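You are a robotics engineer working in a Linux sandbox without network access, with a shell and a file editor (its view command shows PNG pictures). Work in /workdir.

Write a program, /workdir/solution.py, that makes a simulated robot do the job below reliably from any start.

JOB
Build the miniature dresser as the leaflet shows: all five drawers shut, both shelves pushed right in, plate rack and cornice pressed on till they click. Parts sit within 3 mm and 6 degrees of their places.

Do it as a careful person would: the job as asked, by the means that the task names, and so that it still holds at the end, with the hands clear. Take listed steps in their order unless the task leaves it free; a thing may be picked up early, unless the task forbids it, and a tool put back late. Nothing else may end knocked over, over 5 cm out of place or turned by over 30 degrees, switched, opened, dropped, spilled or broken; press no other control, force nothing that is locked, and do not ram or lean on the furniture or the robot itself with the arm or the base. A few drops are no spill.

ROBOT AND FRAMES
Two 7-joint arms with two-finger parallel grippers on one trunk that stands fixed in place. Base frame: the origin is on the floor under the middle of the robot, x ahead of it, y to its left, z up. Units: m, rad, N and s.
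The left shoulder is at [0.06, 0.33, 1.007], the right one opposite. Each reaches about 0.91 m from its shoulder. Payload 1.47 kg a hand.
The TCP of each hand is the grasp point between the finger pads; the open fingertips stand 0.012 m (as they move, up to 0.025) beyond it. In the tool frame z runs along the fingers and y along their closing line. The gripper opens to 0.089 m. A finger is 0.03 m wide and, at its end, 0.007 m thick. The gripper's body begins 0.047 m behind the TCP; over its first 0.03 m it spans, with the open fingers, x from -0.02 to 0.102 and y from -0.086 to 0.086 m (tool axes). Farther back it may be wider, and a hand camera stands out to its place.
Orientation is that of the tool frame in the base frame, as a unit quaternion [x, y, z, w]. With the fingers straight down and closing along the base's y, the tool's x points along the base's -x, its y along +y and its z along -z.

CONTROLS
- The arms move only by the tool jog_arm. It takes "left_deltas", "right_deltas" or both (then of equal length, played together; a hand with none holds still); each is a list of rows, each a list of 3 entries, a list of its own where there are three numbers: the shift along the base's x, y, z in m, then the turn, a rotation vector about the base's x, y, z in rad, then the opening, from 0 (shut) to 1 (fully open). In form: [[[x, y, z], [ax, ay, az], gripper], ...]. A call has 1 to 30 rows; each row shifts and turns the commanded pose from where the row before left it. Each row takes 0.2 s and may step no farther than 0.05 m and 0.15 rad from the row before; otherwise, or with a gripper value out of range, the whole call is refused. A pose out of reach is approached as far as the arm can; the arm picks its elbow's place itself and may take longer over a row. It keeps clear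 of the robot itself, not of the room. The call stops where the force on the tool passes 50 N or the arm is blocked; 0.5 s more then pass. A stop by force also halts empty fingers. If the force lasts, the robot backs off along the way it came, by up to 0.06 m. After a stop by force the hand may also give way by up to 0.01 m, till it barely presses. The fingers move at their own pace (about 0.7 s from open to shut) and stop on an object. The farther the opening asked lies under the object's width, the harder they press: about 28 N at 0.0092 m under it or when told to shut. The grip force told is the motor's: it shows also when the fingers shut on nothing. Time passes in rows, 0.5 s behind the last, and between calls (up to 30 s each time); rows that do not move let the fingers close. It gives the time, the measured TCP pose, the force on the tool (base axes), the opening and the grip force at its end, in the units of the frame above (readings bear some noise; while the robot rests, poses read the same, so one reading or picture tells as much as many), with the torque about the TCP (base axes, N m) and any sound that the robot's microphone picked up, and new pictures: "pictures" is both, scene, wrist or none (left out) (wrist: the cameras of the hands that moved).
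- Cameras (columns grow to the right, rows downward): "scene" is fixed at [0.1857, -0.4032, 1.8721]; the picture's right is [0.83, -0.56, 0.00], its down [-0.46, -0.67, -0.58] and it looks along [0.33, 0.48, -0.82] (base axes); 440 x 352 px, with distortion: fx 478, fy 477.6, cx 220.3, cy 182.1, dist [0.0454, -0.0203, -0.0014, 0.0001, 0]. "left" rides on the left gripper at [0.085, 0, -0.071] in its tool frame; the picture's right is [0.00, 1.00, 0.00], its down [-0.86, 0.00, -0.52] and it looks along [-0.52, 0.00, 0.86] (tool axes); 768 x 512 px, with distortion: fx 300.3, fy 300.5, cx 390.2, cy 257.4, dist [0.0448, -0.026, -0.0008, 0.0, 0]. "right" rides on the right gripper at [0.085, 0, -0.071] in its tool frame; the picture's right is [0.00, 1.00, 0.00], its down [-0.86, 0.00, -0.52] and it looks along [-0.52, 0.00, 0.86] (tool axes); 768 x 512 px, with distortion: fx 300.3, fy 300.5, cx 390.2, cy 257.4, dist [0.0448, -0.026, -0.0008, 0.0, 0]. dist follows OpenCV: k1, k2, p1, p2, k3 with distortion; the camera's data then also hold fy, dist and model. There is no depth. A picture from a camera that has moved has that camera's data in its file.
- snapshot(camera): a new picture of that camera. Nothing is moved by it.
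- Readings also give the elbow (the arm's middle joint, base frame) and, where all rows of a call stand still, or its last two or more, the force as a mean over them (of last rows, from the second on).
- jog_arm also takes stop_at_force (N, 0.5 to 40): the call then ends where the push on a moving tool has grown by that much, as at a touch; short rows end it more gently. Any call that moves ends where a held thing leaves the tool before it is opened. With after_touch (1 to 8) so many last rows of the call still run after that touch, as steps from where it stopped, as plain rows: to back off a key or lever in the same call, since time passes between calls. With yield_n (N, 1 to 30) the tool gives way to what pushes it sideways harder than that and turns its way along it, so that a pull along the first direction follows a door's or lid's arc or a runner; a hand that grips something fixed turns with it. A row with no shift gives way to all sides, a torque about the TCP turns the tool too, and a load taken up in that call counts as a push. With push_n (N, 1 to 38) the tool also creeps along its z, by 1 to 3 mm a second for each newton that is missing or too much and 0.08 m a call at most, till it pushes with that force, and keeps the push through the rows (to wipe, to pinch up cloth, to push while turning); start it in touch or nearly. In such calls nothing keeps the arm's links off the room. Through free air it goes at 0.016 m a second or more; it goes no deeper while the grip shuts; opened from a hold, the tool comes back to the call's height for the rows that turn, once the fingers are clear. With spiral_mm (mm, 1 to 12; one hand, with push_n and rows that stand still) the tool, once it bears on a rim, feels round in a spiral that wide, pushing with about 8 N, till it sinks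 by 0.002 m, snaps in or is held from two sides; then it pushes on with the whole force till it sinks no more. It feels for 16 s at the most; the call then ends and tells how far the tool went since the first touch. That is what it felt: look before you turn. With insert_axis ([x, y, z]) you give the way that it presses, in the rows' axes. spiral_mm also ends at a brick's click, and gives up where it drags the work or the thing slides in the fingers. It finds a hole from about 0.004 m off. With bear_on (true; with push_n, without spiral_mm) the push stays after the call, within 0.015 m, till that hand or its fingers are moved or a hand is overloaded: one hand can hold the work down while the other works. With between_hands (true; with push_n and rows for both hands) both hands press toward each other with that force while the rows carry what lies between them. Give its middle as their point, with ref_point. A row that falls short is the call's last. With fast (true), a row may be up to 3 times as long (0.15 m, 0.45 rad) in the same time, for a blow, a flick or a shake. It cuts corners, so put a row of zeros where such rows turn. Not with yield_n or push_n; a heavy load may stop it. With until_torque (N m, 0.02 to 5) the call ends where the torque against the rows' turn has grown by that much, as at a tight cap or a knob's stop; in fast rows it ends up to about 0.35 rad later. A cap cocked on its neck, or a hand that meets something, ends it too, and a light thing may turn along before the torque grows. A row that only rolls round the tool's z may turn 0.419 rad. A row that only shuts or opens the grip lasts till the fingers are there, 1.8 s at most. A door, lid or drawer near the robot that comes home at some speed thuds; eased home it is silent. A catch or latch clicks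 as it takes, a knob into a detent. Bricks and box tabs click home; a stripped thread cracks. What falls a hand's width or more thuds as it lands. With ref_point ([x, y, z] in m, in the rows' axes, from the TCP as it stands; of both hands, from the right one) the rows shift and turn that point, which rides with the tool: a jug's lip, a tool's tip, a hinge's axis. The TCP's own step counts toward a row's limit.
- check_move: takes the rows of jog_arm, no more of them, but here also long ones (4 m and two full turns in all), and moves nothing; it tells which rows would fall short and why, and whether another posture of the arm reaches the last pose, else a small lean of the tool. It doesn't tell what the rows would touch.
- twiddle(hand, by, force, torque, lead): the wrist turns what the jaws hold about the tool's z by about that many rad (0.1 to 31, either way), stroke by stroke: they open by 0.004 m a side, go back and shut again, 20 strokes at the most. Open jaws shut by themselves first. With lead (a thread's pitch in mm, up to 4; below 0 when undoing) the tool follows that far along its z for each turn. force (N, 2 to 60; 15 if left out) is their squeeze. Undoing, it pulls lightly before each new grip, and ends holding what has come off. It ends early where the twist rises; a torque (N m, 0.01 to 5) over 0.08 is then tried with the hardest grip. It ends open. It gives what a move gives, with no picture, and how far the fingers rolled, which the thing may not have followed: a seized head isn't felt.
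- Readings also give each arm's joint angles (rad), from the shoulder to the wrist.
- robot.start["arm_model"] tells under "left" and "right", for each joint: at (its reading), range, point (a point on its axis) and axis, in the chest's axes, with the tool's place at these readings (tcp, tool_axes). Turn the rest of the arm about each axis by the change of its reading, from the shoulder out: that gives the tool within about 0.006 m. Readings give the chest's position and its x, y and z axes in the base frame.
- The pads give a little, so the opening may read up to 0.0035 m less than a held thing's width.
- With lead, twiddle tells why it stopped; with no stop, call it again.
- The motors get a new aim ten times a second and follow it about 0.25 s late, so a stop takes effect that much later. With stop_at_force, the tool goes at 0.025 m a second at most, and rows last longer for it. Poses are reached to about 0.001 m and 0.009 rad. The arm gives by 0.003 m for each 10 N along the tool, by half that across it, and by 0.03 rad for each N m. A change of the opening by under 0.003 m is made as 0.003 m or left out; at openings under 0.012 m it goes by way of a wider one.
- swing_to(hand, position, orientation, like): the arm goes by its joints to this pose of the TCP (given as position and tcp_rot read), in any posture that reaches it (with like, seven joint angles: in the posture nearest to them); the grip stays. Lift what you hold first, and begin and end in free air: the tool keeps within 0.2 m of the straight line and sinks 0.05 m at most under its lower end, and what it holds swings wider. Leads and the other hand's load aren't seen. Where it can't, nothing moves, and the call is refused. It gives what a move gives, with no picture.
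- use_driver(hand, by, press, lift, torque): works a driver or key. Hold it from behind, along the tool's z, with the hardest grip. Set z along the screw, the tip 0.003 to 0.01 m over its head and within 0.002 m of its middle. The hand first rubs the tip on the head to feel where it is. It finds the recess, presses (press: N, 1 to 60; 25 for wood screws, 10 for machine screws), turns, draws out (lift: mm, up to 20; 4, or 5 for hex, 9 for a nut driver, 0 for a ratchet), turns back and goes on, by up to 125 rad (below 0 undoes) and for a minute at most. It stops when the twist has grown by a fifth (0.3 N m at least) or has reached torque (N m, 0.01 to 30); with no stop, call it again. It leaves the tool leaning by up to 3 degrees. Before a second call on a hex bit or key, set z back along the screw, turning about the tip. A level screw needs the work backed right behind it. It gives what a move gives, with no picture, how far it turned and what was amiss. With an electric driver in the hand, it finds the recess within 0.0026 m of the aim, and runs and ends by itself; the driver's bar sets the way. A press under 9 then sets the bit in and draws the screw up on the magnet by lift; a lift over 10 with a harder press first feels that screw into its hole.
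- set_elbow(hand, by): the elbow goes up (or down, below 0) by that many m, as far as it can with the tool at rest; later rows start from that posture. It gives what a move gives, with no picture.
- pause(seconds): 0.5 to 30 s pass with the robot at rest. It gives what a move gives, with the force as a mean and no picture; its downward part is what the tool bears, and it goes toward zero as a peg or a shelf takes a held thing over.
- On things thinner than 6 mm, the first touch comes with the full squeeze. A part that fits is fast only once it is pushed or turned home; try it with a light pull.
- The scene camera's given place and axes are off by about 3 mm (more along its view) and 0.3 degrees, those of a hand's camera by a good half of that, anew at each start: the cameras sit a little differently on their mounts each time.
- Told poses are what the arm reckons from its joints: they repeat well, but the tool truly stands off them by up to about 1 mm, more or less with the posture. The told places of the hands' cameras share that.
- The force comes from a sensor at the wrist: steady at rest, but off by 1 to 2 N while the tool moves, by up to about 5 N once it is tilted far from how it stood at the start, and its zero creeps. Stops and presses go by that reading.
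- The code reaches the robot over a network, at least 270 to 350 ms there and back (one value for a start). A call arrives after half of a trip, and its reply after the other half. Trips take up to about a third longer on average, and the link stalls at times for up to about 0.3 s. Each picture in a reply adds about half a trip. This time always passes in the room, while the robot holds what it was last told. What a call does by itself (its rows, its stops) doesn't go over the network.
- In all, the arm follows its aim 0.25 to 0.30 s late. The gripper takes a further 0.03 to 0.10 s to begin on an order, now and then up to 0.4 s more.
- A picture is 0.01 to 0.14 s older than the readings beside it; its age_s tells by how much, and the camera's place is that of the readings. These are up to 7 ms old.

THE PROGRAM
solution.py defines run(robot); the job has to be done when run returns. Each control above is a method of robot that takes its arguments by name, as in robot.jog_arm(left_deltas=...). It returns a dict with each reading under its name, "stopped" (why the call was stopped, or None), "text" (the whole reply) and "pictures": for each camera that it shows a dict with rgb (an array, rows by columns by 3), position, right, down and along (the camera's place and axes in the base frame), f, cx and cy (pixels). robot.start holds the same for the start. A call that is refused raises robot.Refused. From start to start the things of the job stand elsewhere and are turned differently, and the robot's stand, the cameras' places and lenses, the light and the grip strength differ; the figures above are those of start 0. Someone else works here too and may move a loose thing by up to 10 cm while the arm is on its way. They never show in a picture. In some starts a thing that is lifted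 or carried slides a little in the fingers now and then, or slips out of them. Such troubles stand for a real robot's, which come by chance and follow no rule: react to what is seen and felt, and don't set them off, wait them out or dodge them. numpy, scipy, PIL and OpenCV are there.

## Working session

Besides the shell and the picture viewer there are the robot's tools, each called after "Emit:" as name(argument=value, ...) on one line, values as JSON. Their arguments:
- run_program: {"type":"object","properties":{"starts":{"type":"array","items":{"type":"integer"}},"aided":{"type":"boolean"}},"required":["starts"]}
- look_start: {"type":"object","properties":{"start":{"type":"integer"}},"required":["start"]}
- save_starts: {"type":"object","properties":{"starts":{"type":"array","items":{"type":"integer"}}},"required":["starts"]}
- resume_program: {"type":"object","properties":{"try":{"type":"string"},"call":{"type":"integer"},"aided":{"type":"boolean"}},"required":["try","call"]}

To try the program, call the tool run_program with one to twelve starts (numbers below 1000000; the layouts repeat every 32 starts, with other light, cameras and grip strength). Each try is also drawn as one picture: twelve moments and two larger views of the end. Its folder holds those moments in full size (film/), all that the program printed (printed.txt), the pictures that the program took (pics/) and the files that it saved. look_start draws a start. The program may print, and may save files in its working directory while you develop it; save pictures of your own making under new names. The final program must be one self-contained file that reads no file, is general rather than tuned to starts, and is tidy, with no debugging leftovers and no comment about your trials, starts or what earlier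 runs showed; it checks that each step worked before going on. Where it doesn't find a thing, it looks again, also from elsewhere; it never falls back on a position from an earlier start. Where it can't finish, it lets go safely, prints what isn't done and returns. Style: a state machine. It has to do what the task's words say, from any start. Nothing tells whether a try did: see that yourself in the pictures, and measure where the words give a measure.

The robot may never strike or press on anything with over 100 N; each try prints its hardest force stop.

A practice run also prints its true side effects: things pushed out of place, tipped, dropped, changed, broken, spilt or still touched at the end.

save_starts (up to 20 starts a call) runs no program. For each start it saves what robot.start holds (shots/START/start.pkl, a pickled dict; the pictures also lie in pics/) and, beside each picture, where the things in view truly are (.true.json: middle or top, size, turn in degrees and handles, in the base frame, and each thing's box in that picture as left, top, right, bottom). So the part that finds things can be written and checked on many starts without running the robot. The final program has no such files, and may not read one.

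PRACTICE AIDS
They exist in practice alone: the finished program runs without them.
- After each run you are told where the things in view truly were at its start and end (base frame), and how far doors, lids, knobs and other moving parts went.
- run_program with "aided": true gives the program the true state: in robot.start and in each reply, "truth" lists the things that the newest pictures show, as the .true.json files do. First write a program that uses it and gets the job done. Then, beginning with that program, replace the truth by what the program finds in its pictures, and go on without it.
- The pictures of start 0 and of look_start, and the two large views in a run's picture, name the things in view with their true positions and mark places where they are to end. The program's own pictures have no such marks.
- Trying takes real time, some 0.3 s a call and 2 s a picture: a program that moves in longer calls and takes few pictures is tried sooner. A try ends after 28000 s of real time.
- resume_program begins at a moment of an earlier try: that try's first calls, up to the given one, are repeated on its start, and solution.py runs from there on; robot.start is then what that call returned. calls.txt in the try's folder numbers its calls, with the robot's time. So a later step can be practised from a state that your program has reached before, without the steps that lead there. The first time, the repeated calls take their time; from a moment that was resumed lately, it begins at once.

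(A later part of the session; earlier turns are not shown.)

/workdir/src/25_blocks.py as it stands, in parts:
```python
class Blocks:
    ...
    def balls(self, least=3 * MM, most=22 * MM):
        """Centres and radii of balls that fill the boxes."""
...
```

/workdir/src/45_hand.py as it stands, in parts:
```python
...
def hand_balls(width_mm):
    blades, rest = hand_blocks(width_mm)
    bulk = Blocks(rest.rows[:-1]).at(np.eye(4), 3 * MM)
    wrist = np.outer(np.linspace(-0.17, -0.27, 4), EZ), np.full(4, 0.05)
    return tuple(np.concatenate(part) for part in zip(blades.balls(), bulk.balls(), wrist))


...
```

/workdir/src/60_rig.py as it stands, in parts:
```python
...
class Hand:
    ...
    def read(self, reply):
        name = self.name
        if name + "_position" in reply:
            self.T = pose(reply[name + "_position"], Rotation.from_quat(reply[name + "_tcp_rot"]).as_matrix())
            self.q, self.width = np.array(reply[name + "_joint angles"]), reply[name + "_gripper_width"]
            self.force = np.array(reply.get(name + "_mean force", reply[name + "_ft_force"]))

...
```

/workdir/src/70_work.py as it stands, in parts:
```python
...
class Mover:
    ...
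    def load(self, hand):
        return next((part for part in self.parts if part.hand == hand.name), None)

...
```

```bash
cd /workdir; cat src/75_see.py; cat dev/core.py dev/build.sh dev/t_find.py dev/sv.py dev/x_lib.py
```

```text
# ---------------------------------------------------------------- looking

SEEN, SURE = 0.72, 0.95
DECIDED = 120
# Where a survey looks, on the table from its front left corner, and with which heading in degrees.
SURVEY = [(0.16, -0.13, 25), (0.12, -0.27, -45), (0.14, -0.4, 30), (0.13, -0.57, -45),
          (0.13, -0.5, 55), (0.3, -0.64, 10), (0.14, -0.74, 20)]
WORK_AREA = np.array([(0, -0.98, 0), (0.5, 0, 0)])


def sights(azimuth, slope, distance, leeway=40):
    """Ways to look at something, costing more the further they are from the given one (degrees and m)."""
    return [((azimuth + aside) * DEG, (slope + steeper) * DEG, distance * longer, abs(aside) / 30 + abs(steeper) / 15 + 4 * (longer - 1))
            for aside in range(-leeway, leeway + 1, 20) for steeper in (-10, 0, 10, 20) for longer in (1, 1.15, 1.35)]


def lays(kind):
    """How a part may lie, in stages from the usual to the odd; each with a rating that makes the stage needless."""
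    def tilted(rest, angle, azimuth):
        T = turn(level(azimuth * DEG) * angle * DEG) @ rest
        return moved(T, -EZ * apply(T, kind.corners)[:, 2].min())

    def raised(rests, *heights):
        return [moved(rest, EZ * (TABLE_TOP + height * MM)) for rest in rests for height in heights]
    yield np.inf, raised(kind.rests[:1], *{SHELF: (0, 13), RACK: (0, 6)}.get(kind, (0,)))
    yield SURE, raised(kind.rests[1:], 0, 4)
    yield SEEN + 0.06, raised(kind.rests[:1], 4, 9, 13, 20, 26, 70) + raised(kind.rests[1:], 9, 13, 70)
    for angle in (20, 10, 30):
        yield SEEN + 0.06, raised([tilted(rest, angle, azimuth) for rest in kind.rests for azimuth in range(0, 360, 45)], 2)


class Observer(Mover):
    """Finds the table and the parts, and keeps track of them."""

    def __init__(self, robot):
        super().__init__(robot)
        self.filled, self.ghosts = [], []

    @property
    def dresser(self):
        return next((part for part in self.parts if part.plain is BASE), None)

    def assembled(self, slots):
        return functools.reduce(lambda kind, slot: kind.joined(slot.kind, slot.seat), slots, BASE)

    def set_filled(self, slots):
        """Takes the parts of these slots as belonging to the base from now on."""
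        self.filled, self.dresser.kind = list(slots), self.assembled(slots)
        self.dresser.shape = self.dresser.kind.shape

    def missing(self, kind):
        return KIT[kind] - sum(part.plain is kind for part in self.parts) - sum(slot.kind is kind for slot in self.filled)

    def others(self, part):
        return [other for other in self.parts if other is not part]

    def snap(self, hand):
        view = self.rig.snap(hand)
        found = table_tint(view, self.bench.T)
        hand.tints += [] if found is None else [found]
        view.table = np.median(hand.tints or [(-0.3, 0.06)], 0)
        return view

    def look(self, points, ways, skip=()):
        """A picture of the points by the best placed empty hand, or None if none gets there."""
        found = [self.vantage(hand, np.array(points), ways, skip) for hand in self.hands if not self.load(hand)]
        if not any(found):
            return None
        way = min(filter(None, found), key=lambda way: way.cost)
        self.travel(way.hand, way)
        if way.hand.asked < OPEN:
            self.rig.grip(way.hand, OPEN)
        return self.snap(way.hand)

    def find_table(self, pictures):
        """Finds the table in one picture of each camera. Tells whether it did."""
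        if not all([self.rig.calibrate(hand, pictures[hand.name]) for hand in self.hands]):
            return False
        views = [self.rig.view_of(pictures[hand.name], hand) for hand in self.hands] + [self.rig.view_of(pictures["scene"])]
        relief = Relief(views, (0.55, -0.3), (0.95, 0.1), 0.72, 4 * MM)
        score, T = relief.candidates(BENCH.shape, moved(BENCH.rests[0], EZ * (TABLE_TOP - 0.028)), np.arange(-6, 7) * 0.5 * DEG, 1)[0]
        bench = Thing(BENCH.shape, T)
        refine([bench], views, [spread((5, 5, 1), (0, 0, 0.4))], wobble=2 * MM, reaches=(5, 4, 3, 2))
        if score > 0.4:
            self.furnish(bench.T, bench.T @ LEAFLET_NEAR)
        return score > 0.4

    def survey(self, aside):
        """Looks over the whole work area, with all headings turned aside by so many degrees."""
        self.unknown = Blocks.of((0, 450, -950, 0, 0, 115 if self.missing(RACK) else 72)).at(self.bench.T)
        self.unknown += LEAFLET.blocks.at(self.leaflet.T, 0.03)
        try:
            views = [self.look(apply(self.bench.T, [(x, y, 0.01)]), sights(azimuth + aside, 60, 0.29)) for x, y, azimuth in SURVEY]
        finally:
            self.unknown = Blocks()
        views = list(filter(None, views))
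        if len(views) < 3:
            raise Trouble("the table can't be looked over")
        refine([self.bench], views, [spread((5, 5, 0.5), (0, 0, 0.4))], self.parts, wobble=1 * MM, reaches=(8, 5, 3, 2))
        search(self.leaflet, views, spread((45, 35, 0), (0, 0, 7)), self.parts, 6000)
        refine([self.leaflet], views, [spread((5, 5, 0), (0, 0, 1))], self.parts, wobble=1 * MM)
        self.furnish(self.bench.T, self.leaflet.T)
        for view in views:
            self.notice(view)
        self.find(views, *apply(self.bench.T, WORK_AREA))

    def look_around(self, spot):
        """Looks for missing parts near where one was last."""
        spot = np.append(spot[:2], TABLE_TOP)
        self.unknown = Blocks([(pose(spot), (0.17, 0.17, 0.06), 0.0)])
        try:
            views = list(filter(None, [self.look([spot], sights(azimuth, 60, 0.27)) for azimuth in (40, -40)]))
        finally:
            self.unknown = Blocks()
        if views:
            self.find(views, spot - 0.17, spot + 0.17, 3)

    def nearest(self, part, views, count=4):
        points = apply(part.T, part.shape.corners())
        merits = [view.shows(points).mean() ** 2 / np.linalg.norm(view.camera[:3, 3] - points.mean(0)) for view in views]
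        return [views[i] for i in np.argsort(merits)[::-1][:count] if merits[i] > 0]

    def clashes(self, part, others):
        """Whether a part would lie in another, in a fixture, off the table or where a closer look found nothing."""
        inside = apply(part.T, part.kind.balls[0])
        taken = sum((other.kind.bulk.at(self.where(other)) for other in others), self.fixtures)
        return ((taken.distance(inside).min(1) < -0.5 * MM).mean() > 0.2 or not self.over_table(inside.mean(0), 0)
                or any(kind is part.plain and np.less(gap(T, part.T), (4 * MM, 6 * DEG)).all() for kind, T in self.ghosts))

    def find(self, views, low, high, stages=None):
        """Adds the missing parts that the views show between two corners."""
        relief, judged = Relief(views, low, high, 0.09), {kind: [] for kind in KIT}
        kinds = {kind: self.assembled(self.filled) if kind is BASE else kind for kind in KIT}
        for stage in list(zip(*(lays(kind) for kind in kinds.values())))[:stages]:
            for plain, (enough, rests) in zip(KIT, stage):
                best = self.best_apart(judged)
                own = [score for score, part in best if part.plain is plain]
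                if len(own) < self.missing(plain) or min(own, default=np.inf) < enough:
                    sure = [part for score, part in best if score > SURE or part.shape.half[0] > kinds[plain].shape.half[0]]
                    judged[plain] += self.judge(relief, plain, kinds[plain], rests, self.parts + sure)
        found = [part for _, part in self.best_apart(judged)]
        self.parts += found
        for part in found:
            near = self.nearest(part, views)
            self.weigh_facing(part, near)
            refine([part], near, [lying(part, 1, 1)], self.others(part), wobble=0.7 * MM)
            self.settle(part)
        self.gone.clear()

    def judge(self, relief, plain, kind, rests, known):
        """Fits the likeliest places of a kind of part, and rates each."""
        yaws = np.arange(0, 360, 3 if kind.shape.half[0] > 0.04 else 6) * DEG
        places = sorted((item for rest in rests for item in relief.candidates(kind.shape, rest, yaws, 8)), key=lambda item: -item[0])
        parts = (Part(kind, T) for score, T in places if score > 0.35)
        judged = []
        for part in itertools.islice((part for part in parts if not self.clashes(part, known)), self.missing(plain) + 4):
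            part.plain, near = plain, self.nearest(part, relief.views)
            if near:
                search(part, near, lying(part, 3, (5, 5, 3)), known, 600)
                pair = [part, part.at(part.T @ part.twin)]
                for one in pair:
                    refine([one], near, [lying(one, (3, 3, 2), (2, 2, 3))], known, wobble=0.7 * MM)
                judged.append(max(((rating(one, near, known), one) for one in pair), key=lambda item: item[0]))
        return judged

    def best_apart(self, judged):
        """The best rated of the judged parts that can all be there together."""
        chosen = []
        for score, part in sorted(itertools.chain(*judged.values()), key=lambda item: -item[0]):
            wanted = sum(other.plain is part.plain for _, other in chosen) < self.missing(part.plain)
            if score > SEEN and wanted and not self.clashes(part, self.parts + [other for _, other in chosen]):
                chosen.append((score, part))
        return chosen

    def settle(self, part):
        """Levels a part that lies nearly as it would on the bare table."""
        rest = max(part.kind.rests, key=lambda rest: rest[2, :3] @ part.T[2, :3])
        flat = upright(*apply(part.T, part.shape.centre)[:2], self.bench.T[2, 3], heading((part.T @ inv(rest))[:, 0])) @ rest
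        if np.abs(apply(flat, part.kind.corners) - apply(part.T, part.kind.corners))[:, 2].max() < 2.5 * MM:
            part.T = flat

    def weigh_facing(self, part, views):
        """Counts the views' votes on which way round a part is. Tells whether it had to be turned."""
        if part.facing < 3 * DECIDED:
            part.facing += sum(facing_votes(part, part.twin, view, self.others(part)) for view in views)
        wrong = part.facing < 0
        if wrong:
            part.T, part.facing = part.T @ part.twin, -part.facing
        return wrong

    def track(self, part, view, reaches):
        """Fits a known part to a view, searching ever wider. Tells whether it is there."""
        others, best = self.others(part), (SEEN - 0.05, None)
        for mm, degrees in reaches:
            trial = part.at(part.T)
            reach = spread(mm, degrees) if part.hand else lying(part, mm, degrees)
            search(trial, [view], reach, others, 1200 if np.max(mm) < 5 else 4000)
            refine([trial], [view], [reach / 1.5], others)
            score = rating(trial, [view], others)
            best = (score, trial.T) if score > best[0] + 0.02 else best
            if best[0] > SURE:
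                break
        if best[1] is not None:
            part.T = best[1]
        return best[1] is not None

    def track_lying(self, part, view):
        self.settle(part)
        return self.track(part, view, [((3, 3, 1.5), (1, 1, 3)), ((12, 12, 2), (2, 2, 10))])

    def track_held(self, part, view):
        return self.track(part, view, [(2, 2), (6, 8), (12, 20)])

    def notice(self, view, skip=()):
        """Forgets the lying parts that a view should show and doesn't."""
        for part in [part for part in self.parts if not part.hand and part not in skip]:
            votes = colour_votes(part, view, self.parts)
            if len(votes) > 300 and view.shows(apply(part.T, part.shape.corners())).mean() > 0.7 and votes.mean() < -0.45:
                self.lose(part)
import pickle,glob,sys,time,json
for _f in sorted(glob.glob('/workdir/src/[1-9]*.py')): exec(compile(open(_f).read(),_f,'exec'))
np.set_printoptions(precision=4,suppress=True,linewidth=170)
def cam_of(p): return pose(p['position'],Rotation.from_matrix(np.column_stack([p['right'],p['down'],p['along']])).as_matrix())
def sheet(ims,cols,out='/workdir/dev/v/a.png'):
    ims=list(ims)
    while len(ims)%cols: ims.append(ims[0]*0)
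    cv2.imwrite(out,np.vstack([np.hstack(ims[i:i+cols]) for i in range(0,len(ims),cols)])[...,::-1])
def overlay(view,things,size=(760,400),pad=15,gamma=1.0,full=False,others=()):
    U=[Trace(t,view,[o for o in [*things,*others] if o is not t],5000).uv for t in things]
    U=np.vstack(U); H,W=view.image.shape[:2]
    if full or len(U)==0: lo,hi=np.array([0,0]),np.array([W,H])
    else: lo=np.clip(U.min(0)-pad,0,[W-8,H-8]).astype(int); hi=np.clip(U.max(0)+pad,8,[W,H]).astype(int)
    sc=min(size[0]/(hi[0]-lo[0]),size[1]/(hi[1]-lo[1]))
    im=(255*(np.clip(view.image,0,255)/255)**gamma).astype(np.uint8)
    im=cv2.resize(im[lo[1]:hi[1],lo[0]:hi[0]],None,fx=sc,fy=sc,interpolation=cv2.INTER_CUBIC)
    for u in (U-lo+0.5)*sc-0.5: cv2.circle(im,(int(u[0]*16),int(u[1]*16)),13,(255,0,0),-1,cv2.LINE_AA,4)
    im=np.ascontiguousarray(im[::-1,::-1])
    o=np.zeros((size[1],size[0],3),np.uint8); o[:im.shape[0],:im.shape[1]]=im[:size[1],:size[0]]
    return o
#!/bin/bash
# build.sh [extra files...] : concatenates the sources into solution.py
cd /workdir; cat src/*.py "$@" > solution.py; python3 -m py_compile solution.py && wc -l solution.py
exec(open('/workdir/dev/sv.py').read().split("if __name__")[0])
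KN={'dresser base':BASE,'wide dresser drawer':WIDE,'small dresser drawer':SMALL,'plate rack':RACK,'dresser shelf':SHELF,'dresser cornice':CORNICE}
class Fake:
    def __init__(s,n): s.start=pickle.load(open(f'/workdir/shots/{int(n)%32}/start.pkl','rb'))
for n in sys.argv[1:]:
    views,truth,bT=load_survey(n); r=Fake(n); w=Observer(r); t=time.time(); ok=w.find_table(r.start['pictures']); e=gap(w.bench.T,bT)
    tints=[table_tint(v,bT) for v in views]
    for i,v in enumerate(views): v.table=np.median([x for x in (tints[:4] if i<4 else tints[4:]) if x is not None],0)
    refine([w.bench], views, [spread((5, 5, 0.5), (0, 0, 0.4))], wobble=1 * MM, reaches=(8, 5, 3, 2))
    search(w.leaflet, views, spread((45, 35, 0), (0, 0, 7)), (), 6000); refine([w.leaflet], views, [spread((5, 5, 0), (0, 0, 1))], wobble=1 * MM)
    w.furnish(w.bench.T,w.leaflet.T); w.find(views,*apply(w.bench.T,WORK_AREA)); o=[]
    for p in sorted(w.parts,key=lambda p:p.kind.name):
        tt=[x for x in truth if KN.get(x['name']) is p.kind]; c=apply(p.T,p.shape.centre); x=min(tt,key=lambda x:np.linalg.norm(c-x['centre']))
        o.append('%s %.1f,%.0f r%.2f f%d'%(p.kind.name[:2],np.linalg.norm(c-x['centre'])*1000,wrap(heading(p.T[:,0])-x['yaw']*DEG)/DEG,rating(p,w.nearest(p,views),w.others(p)),p.facing))
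    print(n,ok,'%.0fs'%(time.time()-t),len(w.parts),' | '.join(o),flush=True)
    pickle.dump(dict(bench=w.bench.T,leaflet=w.leaflet.T,parts=[(p.kind.name,p.T) for p in w.parts]),open(f'/workdir/dev/found_{n}.pkl','wb'))
exec(open('/workdir/dev/core.py').read())
def load_survey(n,run='011'):
    d=pickle.load(open(f'/workdir/runs/{run}_start{n}/survey.pkl','rb'))
    views=[View(v['pic'],v['camera'],v['tools'],Blocks(v['screens'])) for v in d['views']]
    T={}
    for tr in d['truth']:
        for t in tr: T[(t['name'],tuple(t['centre']))]=t
    return views,list(T.values()),d['bench']
if __name__=='__main__':
    ims=[]
    for a in sys.argv[1:]:
        n,ks=a.split(':'); views,_,_=load_survey(n)
        for k in ks: ims.append(cv2.resize(np.clip(views[int(k)].image,0,255).astype(np.uint8)[::-1,::-1],None,fx=0.66,fy=0.66,interpolation=cv2.INTER_AREA))
    sheet(ims,3)


import pickle,time
np.set_printoptions(precision=4,suppress=True,linewidth=170)
KINDS={'dresser base':BASE,'wide dresser drawer':WIDE,'small dresser drawer':SMALL,'plate rack':RACK,'dresser shelf':SHELF,'dresser cornice':CORNICE}
def true_pose(t):
    k=KINDS[t['name']]; T=upright(*t['centre'],t['yaw']*DEG)
    if t['tilt']>45: T=T@turn(EX*t['tilt']*DEG)
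    return T@pose(-k.shape.centre)
def true_parts(rep):
    tr=rep['truth']; tr=tr['things'] if isinstance(tr,dict) else tr
    return [Part(KINDS[t['name']],true_pose(t)) for t in tr if t['name'] in KINDS]
def dump(view,name,w=None,n=[0]):
    n[0]+=1
    d=dict(rgb=view.rgb,camera=view.camera,tools=view.tools,screens=view.screens.rows)
    if w: d['parts']=[(p.name,p.T.copy(),p.hand) for p in w.parts]
    pickle.dump(d,open(f'v{n[0]:03d}_{name}.pkl','wb'))
_init=View.__init__
def _i(self,picture,*a,**k): _init(self,picture,*a,**k); self.rgb=picture['rgb']
View.__init__=_i
def brief(w,tag=''):
    r=w.rig.reply; print(tag,'t=%.1f'%r['time'],r.get('stopped'),{k:v for k,v in r.items() if 'sound' in k or 'heard' in k},[(h.force.round(1).tolist(),h.width) for h in w.hands])
def begin(robot,dx,dy):
    w=Worker(robot)
    for h in w.hands: w.rig.calibrate(h,robot.start['pictures'][h.name])
    b=upright(0.48+dx,0.56+dy,0.73,0); w.furnish(b,b@LEAFLET_NEAR)
    w.parts=true_parts(robot.start); return w
def fit(w,things,views,spreads,wob=None,coarse=None):
    if coarse is not None:
        for t in things: search(t,views,coarse,w.parts)
    d=refine(things,views,spreads,w.parts,wobble=wob); return d
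def find_grip(w,hand,part,ok,cost,goals=(),extra=Blocks()):
    T=w.where(part); G=[g for g in part.kind.grips if ok(g)]; G.sort(key=cost)
    out=[]
    for g in G:
        P=T@g.T; pre=P@shift(z=-0.045)
        if w.planner(hand,g.opening,[part]).hand_gap([P,pre]).min()<1.5*MM or w.planner(hand,g.width,[part]).hand_gap([P]).min()<1.2*MM: continue
        f=w.planner(hand,g.opening,[part]).best([pre,P,moved(P,EZ*0.04)])
        if not f: continue
        tot=cost(g)+f[2]
        held=Part(part.kind,inv(g.T)); good=True
        for poses,gap_needed in goals:
            PP=[X@g.T for X in poses]
            if w.planner(hand,g.width+6*MM,[part],extra=extra).hand_gap(PP).min()<gap_needed: good=False; break
            f2=w.planner(hand,g.width,[part],extra=extra).best(PP,f[1])
            if not f2: good=False; break
            tot+=f2[2]
        if good: out.append((tot,g,f))
        if len(out)>=6: break
    return min(out,key=lambda o:o[0]) if out else None
def pick(w,hand,part,g,f,lift=0.04):
    rig=w.rig; rig.grip(hand,g.opening)
    w.travel(hand,f[0],part.T@g.T@shift(z=-0.045),f[1])
    v=rig.snap(hand); T0=part.T.copy(); fit(w,[part],[v],[spread((3,3,0.5),(0.3,0.3,3))],coarse=spread((3,3,0),(0,0,2))); dump(v,'pre',w)
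    print('pre fit',offset(T0,part.T)*1000,round(support(part,[v],w.parts),2))
    P=part.T@g.T; w.jog(hand,[P@shift(z=-0.035),P],0.01)
    rig.grip(hand,0); brief(w,'closed')
    part.T=inv(hand.T)@part.T; part.hand=hand.name
    w.jog(hand,[moved(hand.T,EZ*lift)],0.01)
    v=rig.snap(hand); T0=part.T.copy(); d=fit(w,[part],[v],[spread(2,3)],coarse=spread(2,2)); dump(v,'held',w)
    print('in hand',offset(T0,part.T)*1000,round(support(part,[v],w.parts),2),d*1000)
def carry(w,hand,part,poses):
    PP=[X@inv(part.T) for X in poses]; f=w.planner(hand).best(PP); w.travel(hand,f[0],PP[0],f[1])
def release(w,hand,part,extra=8*MM):
    w.rig.grip(hand,hand.width+extra); part.T=hand.T@part.T; part.hand=None
def align(w,hand,part,target,goal,eye=None):
    for i in range(4):
        views=[w.rig.snap(hand)]+([w.rig.snap(eye)] if eye else [])
        d=fit(w,[part,target],views,[spread(1.5,1.5),spread(1.5,(0.4,0.4,1.5))],0.5*MM,coarse=spread(1.5,1) if i==0 else None)
        for v in views: dump(v,'align',w)
        e=offset(target.T@goal,w.where(part)); print('align',e*1000,[round(support(t,views,w.parts),2) for t in(part,target)],d[0]*1000)
        if np.abs(e[:3]).max()<0.35*MM and np.abs(e[3:]).max()<0.008: return
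        w.jog(hand,[target.T@goal@inv(part.T)],0.005)
def show_truth(w,names):
    rep=w.rig.robot.snapshot(camera='scene'); tr=rep['truth']; tr=tr['things'] if isinstance(tr,dict) else tr
    for t in tr:
        if any(n in t['name'] for n in names): print('   truth',t['name'],t['centre'],t['yaw'],t['tilt'])
```

View /workdir/start0/pics/000_left.png

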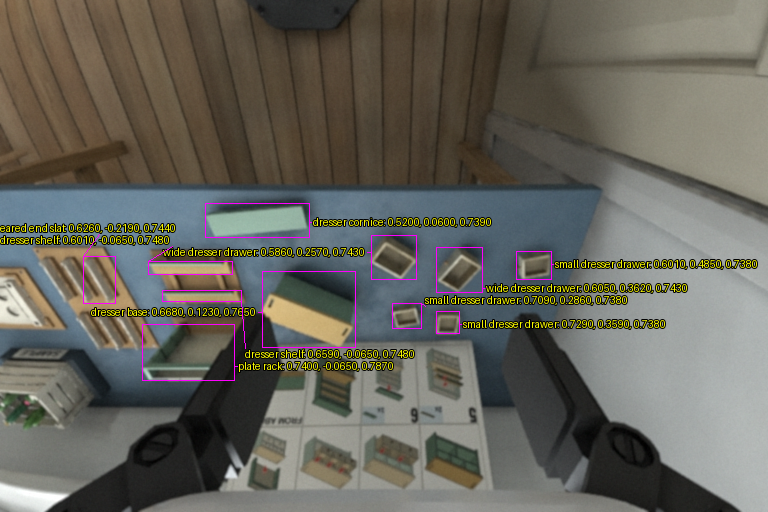

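```bash
cd /workdir; python3 dev/sv.py 0:0 2>/dev/null; python3 dev/sv.py 4:012356; ls runs; cat dev/x1.py; python3 - <<'E'
exec(open('dev/core.py').read())
t=time.time()
for k in KIT: print(k.name,len(k.grips),len({g.slant for g in k.grips}),len(k.rests),len(k.balls[0]),round(time.time()-t,1))
print(len(hand_balls(40)[0]))
E
```

```text
002_start1
004_start0
005_start19
006_start0
007_start0
008_start0
009_start0
010_start1
010_start4
011_start1
011_start11
011_start13
011_start23
011_start28
011_start3
011_start30
011_start31
011_start4
011_start5
def run(robot):
    w=begin(robot,0,0); rig=w.rig; L,R=w.hands
    base=next(p for p in w.parts if p.kind is BASE); corn=next(p for p in w.parts if p.kind is CORNICE)
    site=upright(0.63,0.125,0.73,-90*DEG)
    t=time.time()
    o=find_grip(w,L,base,lambda g:(base.T@g.T)[2,2]<-0.95,lambda g:2*(1-g.share)+30*g.lever,[([moved(site,EZ*0.04),site],1*MM)]) 
    print('plan',time.time()-t,o[0]); pick(w,L,base,o[1],o[2])
    carry(w,L,base,[moved(site,EZ*0.04),site]); brief(w,'carried')
    w.jog(L,[moved(site,EZ*0.003)@inv(base.T)],0.01)
    rig.jog(L,[moved(site,-EZ*0.003)@inv(base.T)],0.002,stop_at_force=3); print(rig.reply['text'][:900]); release(w,L,base,0.02)
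    w.jog(L,[L.T@shift(z=-0.06)]); brief(w,'placed')
    show_truth(w,['base'])
    wides=[p for p in w.parts if p.kind is WIDE]; smalls=[p for p in w.parts if p.kind is SMALL]
    for part,x,z,mode in [(wides[0],-30.75,14.4,0),(wides[1],30.75,14.4,1),(smalls[0],0,44.4,0)]:
        seat=shift(x*MM,-22.3*MM,z*MM); out=shift(y=-0.052); deep=shift(y=-0.021)
        t=time.time()
        o=find_grip(w,L,part,lambda g:g.axis==0 and (part.T@g.T)[2,2]<-0.8 and g.T[1,0]<0 and g.T[1,3]<0.012,lambda g:2*(1-g.share),[([base.T@seat@shift(y=-0.06),base.T@seat@deep],1*MM)])
        print('plan',time.time()-t,o and (o[0],o[1].T[:3,3],o[1].T[:3,2],o[1].share)); pick(w,L,part,o[1],o[2])
        carry(w,L,part,[moved(base.T@seat@shift(y=-0.06),EZ*0.03),base.T@seat@out,base.T@seat@deep])
        w.jog(L,[base.T@seat@out@inv(part.T)],0.01)
        pts=apply(base.T@seat,box(-.03,.03,-.02,0,0,.026))
        align(w,L,part,base,seat@out)
        if mode==0:
            v=w.look([R],pts,[(a*DEG,s*DEG,0.2,abs(a-55)/40+abs(s-20)/30) for a in range(20,90,10) for s in(15,25,35)],'standing',[part,base])
            align(w,L,part,base,seat@out,R)
        for d in (-0.042,-0.032,-0.021):
            rig.jog(L,[base.T@seat@shift(y=d)@inv(part.T)],0.002,stop_at_force=6); brief(w,'in %.3f'%d)
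        release(w,L,part,8*MM); w.jog(L,[moved(L.T,EZ*0.06)]); show_truth(w,['base',part.name.split()[0]])
        rig.grip(L,0)
        knob=base.T@seat@shift(0,-0.0063,part.shape.high[2]/2)
        Rm=base.T[:3,:3]@axes((0,0.5,-0.866),EX)
        opts=[pose(knob[:3,3]-EZ*0.0,Rm)@turn(EZ*fl)@shift(z=-0.025) for fl in(0,np.pi)]
        # the middle of the tips' edge meets the knob
        Rm=base.T[:3,:3]@axes((0,0,-1),EY)
        opts=[pose(knob[:3,3]-EZ*0.004-base.T[:3,1]*0.007,Rm)@turn(EZ*fl)@shift(z=-0.0235) for fl in(0,np.pi)]
        way=lambda T:[moved(T,-base.T[:3,1]*0.03+EZ*0.04),moved(T,-base.T[:3,1]*0.03),T]
        print('push gaps',[w.planner(L,0,[part]).hand_gap(way(T)) for T in opts])
        f,T=min([(f,T) for T in opts if (f:=w.planner(L,0,[part]).best(way(T)))],key=lambda o:o[0][2])
        w.travel(L,f[0],way(T)[0]); w.jog(L,way(T)[1:2])
        for d in (-0.012,-0.004,-0.001,0.001,0.003):
            rig.jog(L,[moved(T,base.T[:3,1]*d)],0.002,stop_at_force=8); brief(w,'push %.3f'%d); dump(rig.snap(R),'push',w)
        w.jog(L,[moved(L.T,-base.T[:3,1]*0.01),way(T)[0]]); part.T=base.T@seat
        show_truth(w,['base',part.name.split()[0]])
base 1024 22 6 260 1.2
plate rack 6560 108 4 524 6.4
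cornice 4134 96 4 132 7.9
shelf 5348 104 3 118 11.0
wide drawer 4336 144 6 207 12.7
small drawer 4132 144 5 121 14.6
182
```

View /workdir/dev/v/a.png

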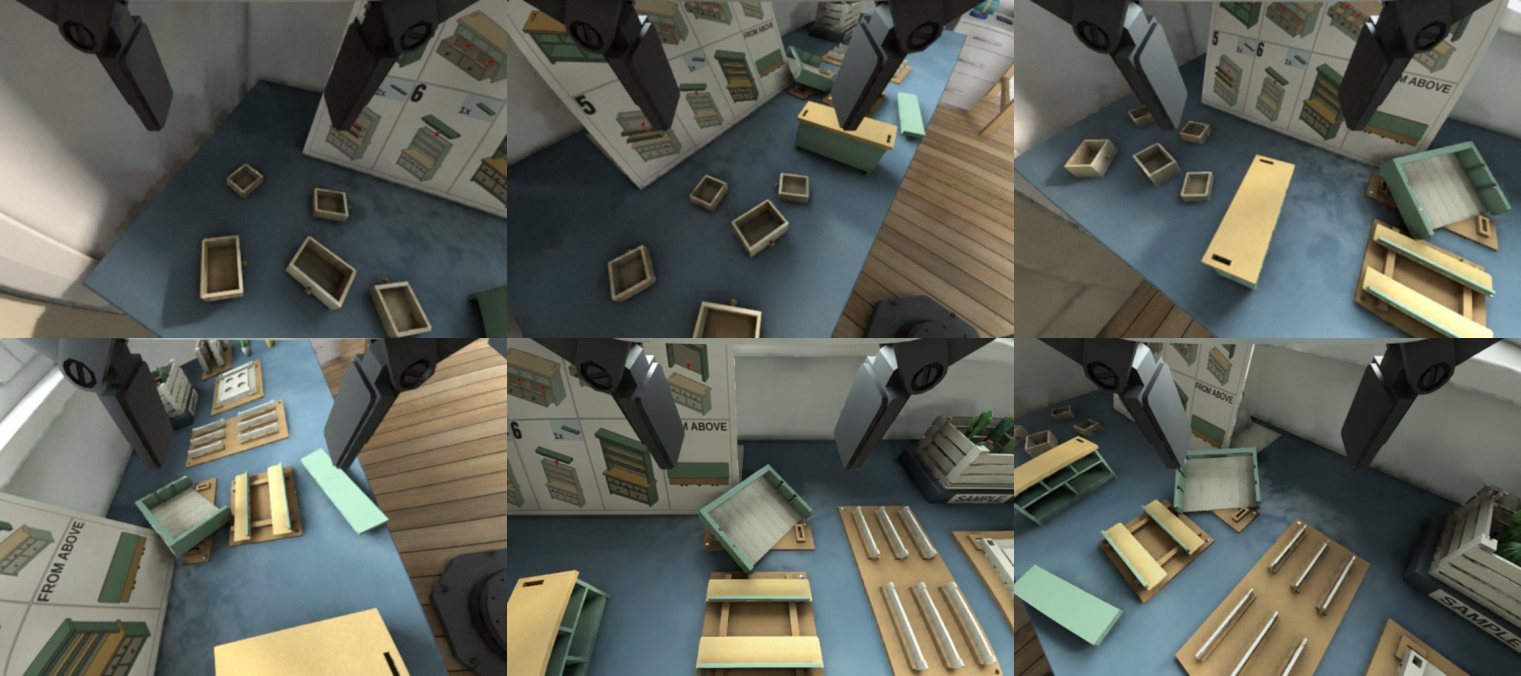

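```bash
cd /workdir; python3 - <<'E'
import json,glob
for n in (4,30,1,5,0):
    T={}
    for f in glob.glob(f'shots/{n}/**/*.true.json',recursive=True):
        d=json.load(open(f)); d=d['things'] if isinstance(d,dict) else d
        for t in d: T[(t['name'],tuple(t['centre']))]=t
    for t in T.values():
        if 'rack' in t['name'] or (n==0): print(n,{k:v for k,v in t.items() if k not in('box',)})
E
cat runs/009_start0/printed.txt | cut -c1-600 | head -30
```

```text
4 {'name': 'plate rack', 'centre': [0.754, -0.166, 0.764], 'size': [0.128, 0.028, 0.102], 'yaw': -45.0, 'tilt': 70, 'foot_top_z': [0.733, 0.795]}
30 {'name': 'plate rack', 'centre': [0.737, -0.009, 0.781], 'size': [0.128, 0.028, 0.102], 'yaw': -101.0, 'tilt': 0, 'foot_top_z': [0.73, 0.832]}
1 {'name': 'plate rack', 'centre': [0.729, -0.092, 0.748], 'size': [0.128, 0.028, 0.102], 'yaw': -76.0, 'tilt': 88, 'foot_top_z': [0.73, 0.765]}
5 {'name': 'plate rack', 'centre': [0.729, -0.173, 0.747], 'size': [0.128, 0.028, 0.102], 'yaw': 92.0, 'tilt': 90, 'foot_top_z': [0.73, 0.763]}
0 {'name': 'dresser base', 'centre': [0.668, 0.123, 0.765], 'size': [0.136, 0.051, 0.07], 'yaw': 61.0, 'tilt': 0, 'foot_top_z': [0.73, 0.8]}
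0 {'name': 'small dresser drawer', 'centre': [0.601, 0.485, 0.738], 'size': [0.037, 0.049, 0.016], 'yaw': 13.0, 'tilt': 0, 'foot_top_z': [0.73, 0.746]}
0 {'name': 'small dresser drawer', 'centre': [0.729, 0.359, 0.738], 'size': [0.037, 0.049, 0.016], 'yaw': 89.0, 'tilt': 0, 'foot_top_z': [0.73, 0.746]}
0 {'name': 'small dresser drawer', 'centre': [0.709, 0.286, 0.738], 'size': [0.037, 0.049, 0.016], 'yaw': -167.0, 'tilt': 0, 'foot_top_z': [0.73, 0.746]}
0 {'name': 'wide dresser drawer', 'centre': [0.605, 0.362, 0.743], 'size': [0.058, 0.049, 0.026], 'yaw': -33.0, 'tilt': 0, 'foot_top_z': [0.73, 0.756]}
0 {'name': 'wide dresser drawer', 'centre': [0.586, 0.257, 0.743], 'size': [0.058, 0.049, 0.026], 'yaw': 56.0, 'tilt': 0, 'foot_top_z': [0.73, 0.756]}
0 {'name': 'dresser shelf', 'centre': [0.601, -0.065, 0.748], 'size': [0.121, 0.024, 0.011], 'yaw': -90.0, 'tilt': 0, 'foot_top_z': [0.743, 0.754]}
0 {'name': 'dresser shelf', 'centre': [0.659, -0.065, 0.748], 'size': [0.121, 0.024, 0.011], 'yaw': -90.0, 'tilt': 0, 'foot_top_z': [0.743, 0.754]}
0 {'name': 'plate rack', 'centre': [0.74, -0.065, 0.787], 'size': [0.128, 0.028, 0.102], 'yaw': -90.0, 'tilt': 0, 'foot_top_z': [0.736, 0.838]}
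0 {'name': 'dresser cornice', 'centre': [0.52, 0.06, 0.739], 'size': [0.14, 0.034, 0.019], 'yaw': 96.0, 'tilt': 0, 'foot_top_z': [0.73, 0.749]}
0 {'name': 'door lever', 'centre': [0.339, 0.622, 1.021], 'handles': [[0.308, 0.544, 1.022]], 'moves': 'turns', 'axis': [0.0, -1.0, 0.0], 'pivot': [0.378, 0.602, 1.02], 'now': -0.0, 'shut_open': [0.0, 40.0]}
0 {'name': 'eared end slat', 'centre': [0.626, -0.219, 0.744], 'size': [0.003, 0.08, 0.019], 'yaw': -90.0, 'tilt': 0, 'foot_top_z': [0.735, 0.754]}
plan 0.9107263088226318 3.1075372079907853
pre fit [-0.2485 -0.0974 -0.5269  0.1183  1.5211 -5.4676] 0.87
closed t=12.9 None {} [([0.1, -0.3, -0.2], 0.0507), ([-0.1, -0.1, -0.0], 0.0888)]
in hand [-0.2219  0.6602  0.5358 -0.5804 -0.239   2.5258] 0.94 [[0.0493 0.0747 0.0399 1.2227 0.4443 0.6282]]
carried t=19.0 None {} [([-0.3, 0.1, -1.7], 0.0507), ([0.0, -0.2, -0.1], 0.0888)]
time: 22.6
left_position: [0.6299, 0.1225, 0.8025]
left_tcp_rot: [0.703, -0.7, -0.09, -0.089]
left_ft_force: [0.2, -0.2, -0.3]
left_ft_torque: [0.09, 0.01, 0.02]
left_gripper_width: 0.0507
left_gripper_force: 27.8
left_joint angles: [0.597, 0.738, -0.227, 1.48, -0.093, 1.045, -1.094]
left_elbow: [0.2609, 0.2079, 1.1888]
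right_position: [0.3813, -0.0886, 1.0912]
right_tcp_rot: [0.0, 1.0, 0.0, 0.0]
right_ft_force: [-0.1, -0.2, -0.1]
right_ft_torque: [0.03, -0.01, 0.0]
right_gripper_width: 0.0888
right_gripper_force: 0.1
right_joint angles: [0.782, -0.258, -0.117, 1.953, -0.031, 1.447, -2.47]
right_elbow: [0.0469, -0.3519, 1.3041]
left joints allow a turn about the tool's z of: [2.269, -4.712]
chest position: [0.0001, -0.0001, 1.0071]
chest axes: [[1.0, 0.0, 0.0], [0.0, 1.0, 0.0], [0.0, 0.0, 1.0]]
stopped in row 4 (left hand): the force on the tool changed by as much as was asked; the comma
placed t=26.0 None {} [([-0.2, 0.0, -0.4], 0.0708), ([0.0, -0.2, 0.0], 0.0888)]
   truth dresser base [0.63, 0.125, 0.765] -90.0 0
plan 2.9965062141418457 (np.float64(2.3920952887191036), array([ 0.    , -0.0025,  0.0273]), array([ 0.    ,  0.2588, -0.9659]), np.float64(0.31919642857142855))
pre fit [ 0.5666 -0.147  -0.1779  3.702  -0.983  -0.7927] 0.88
```

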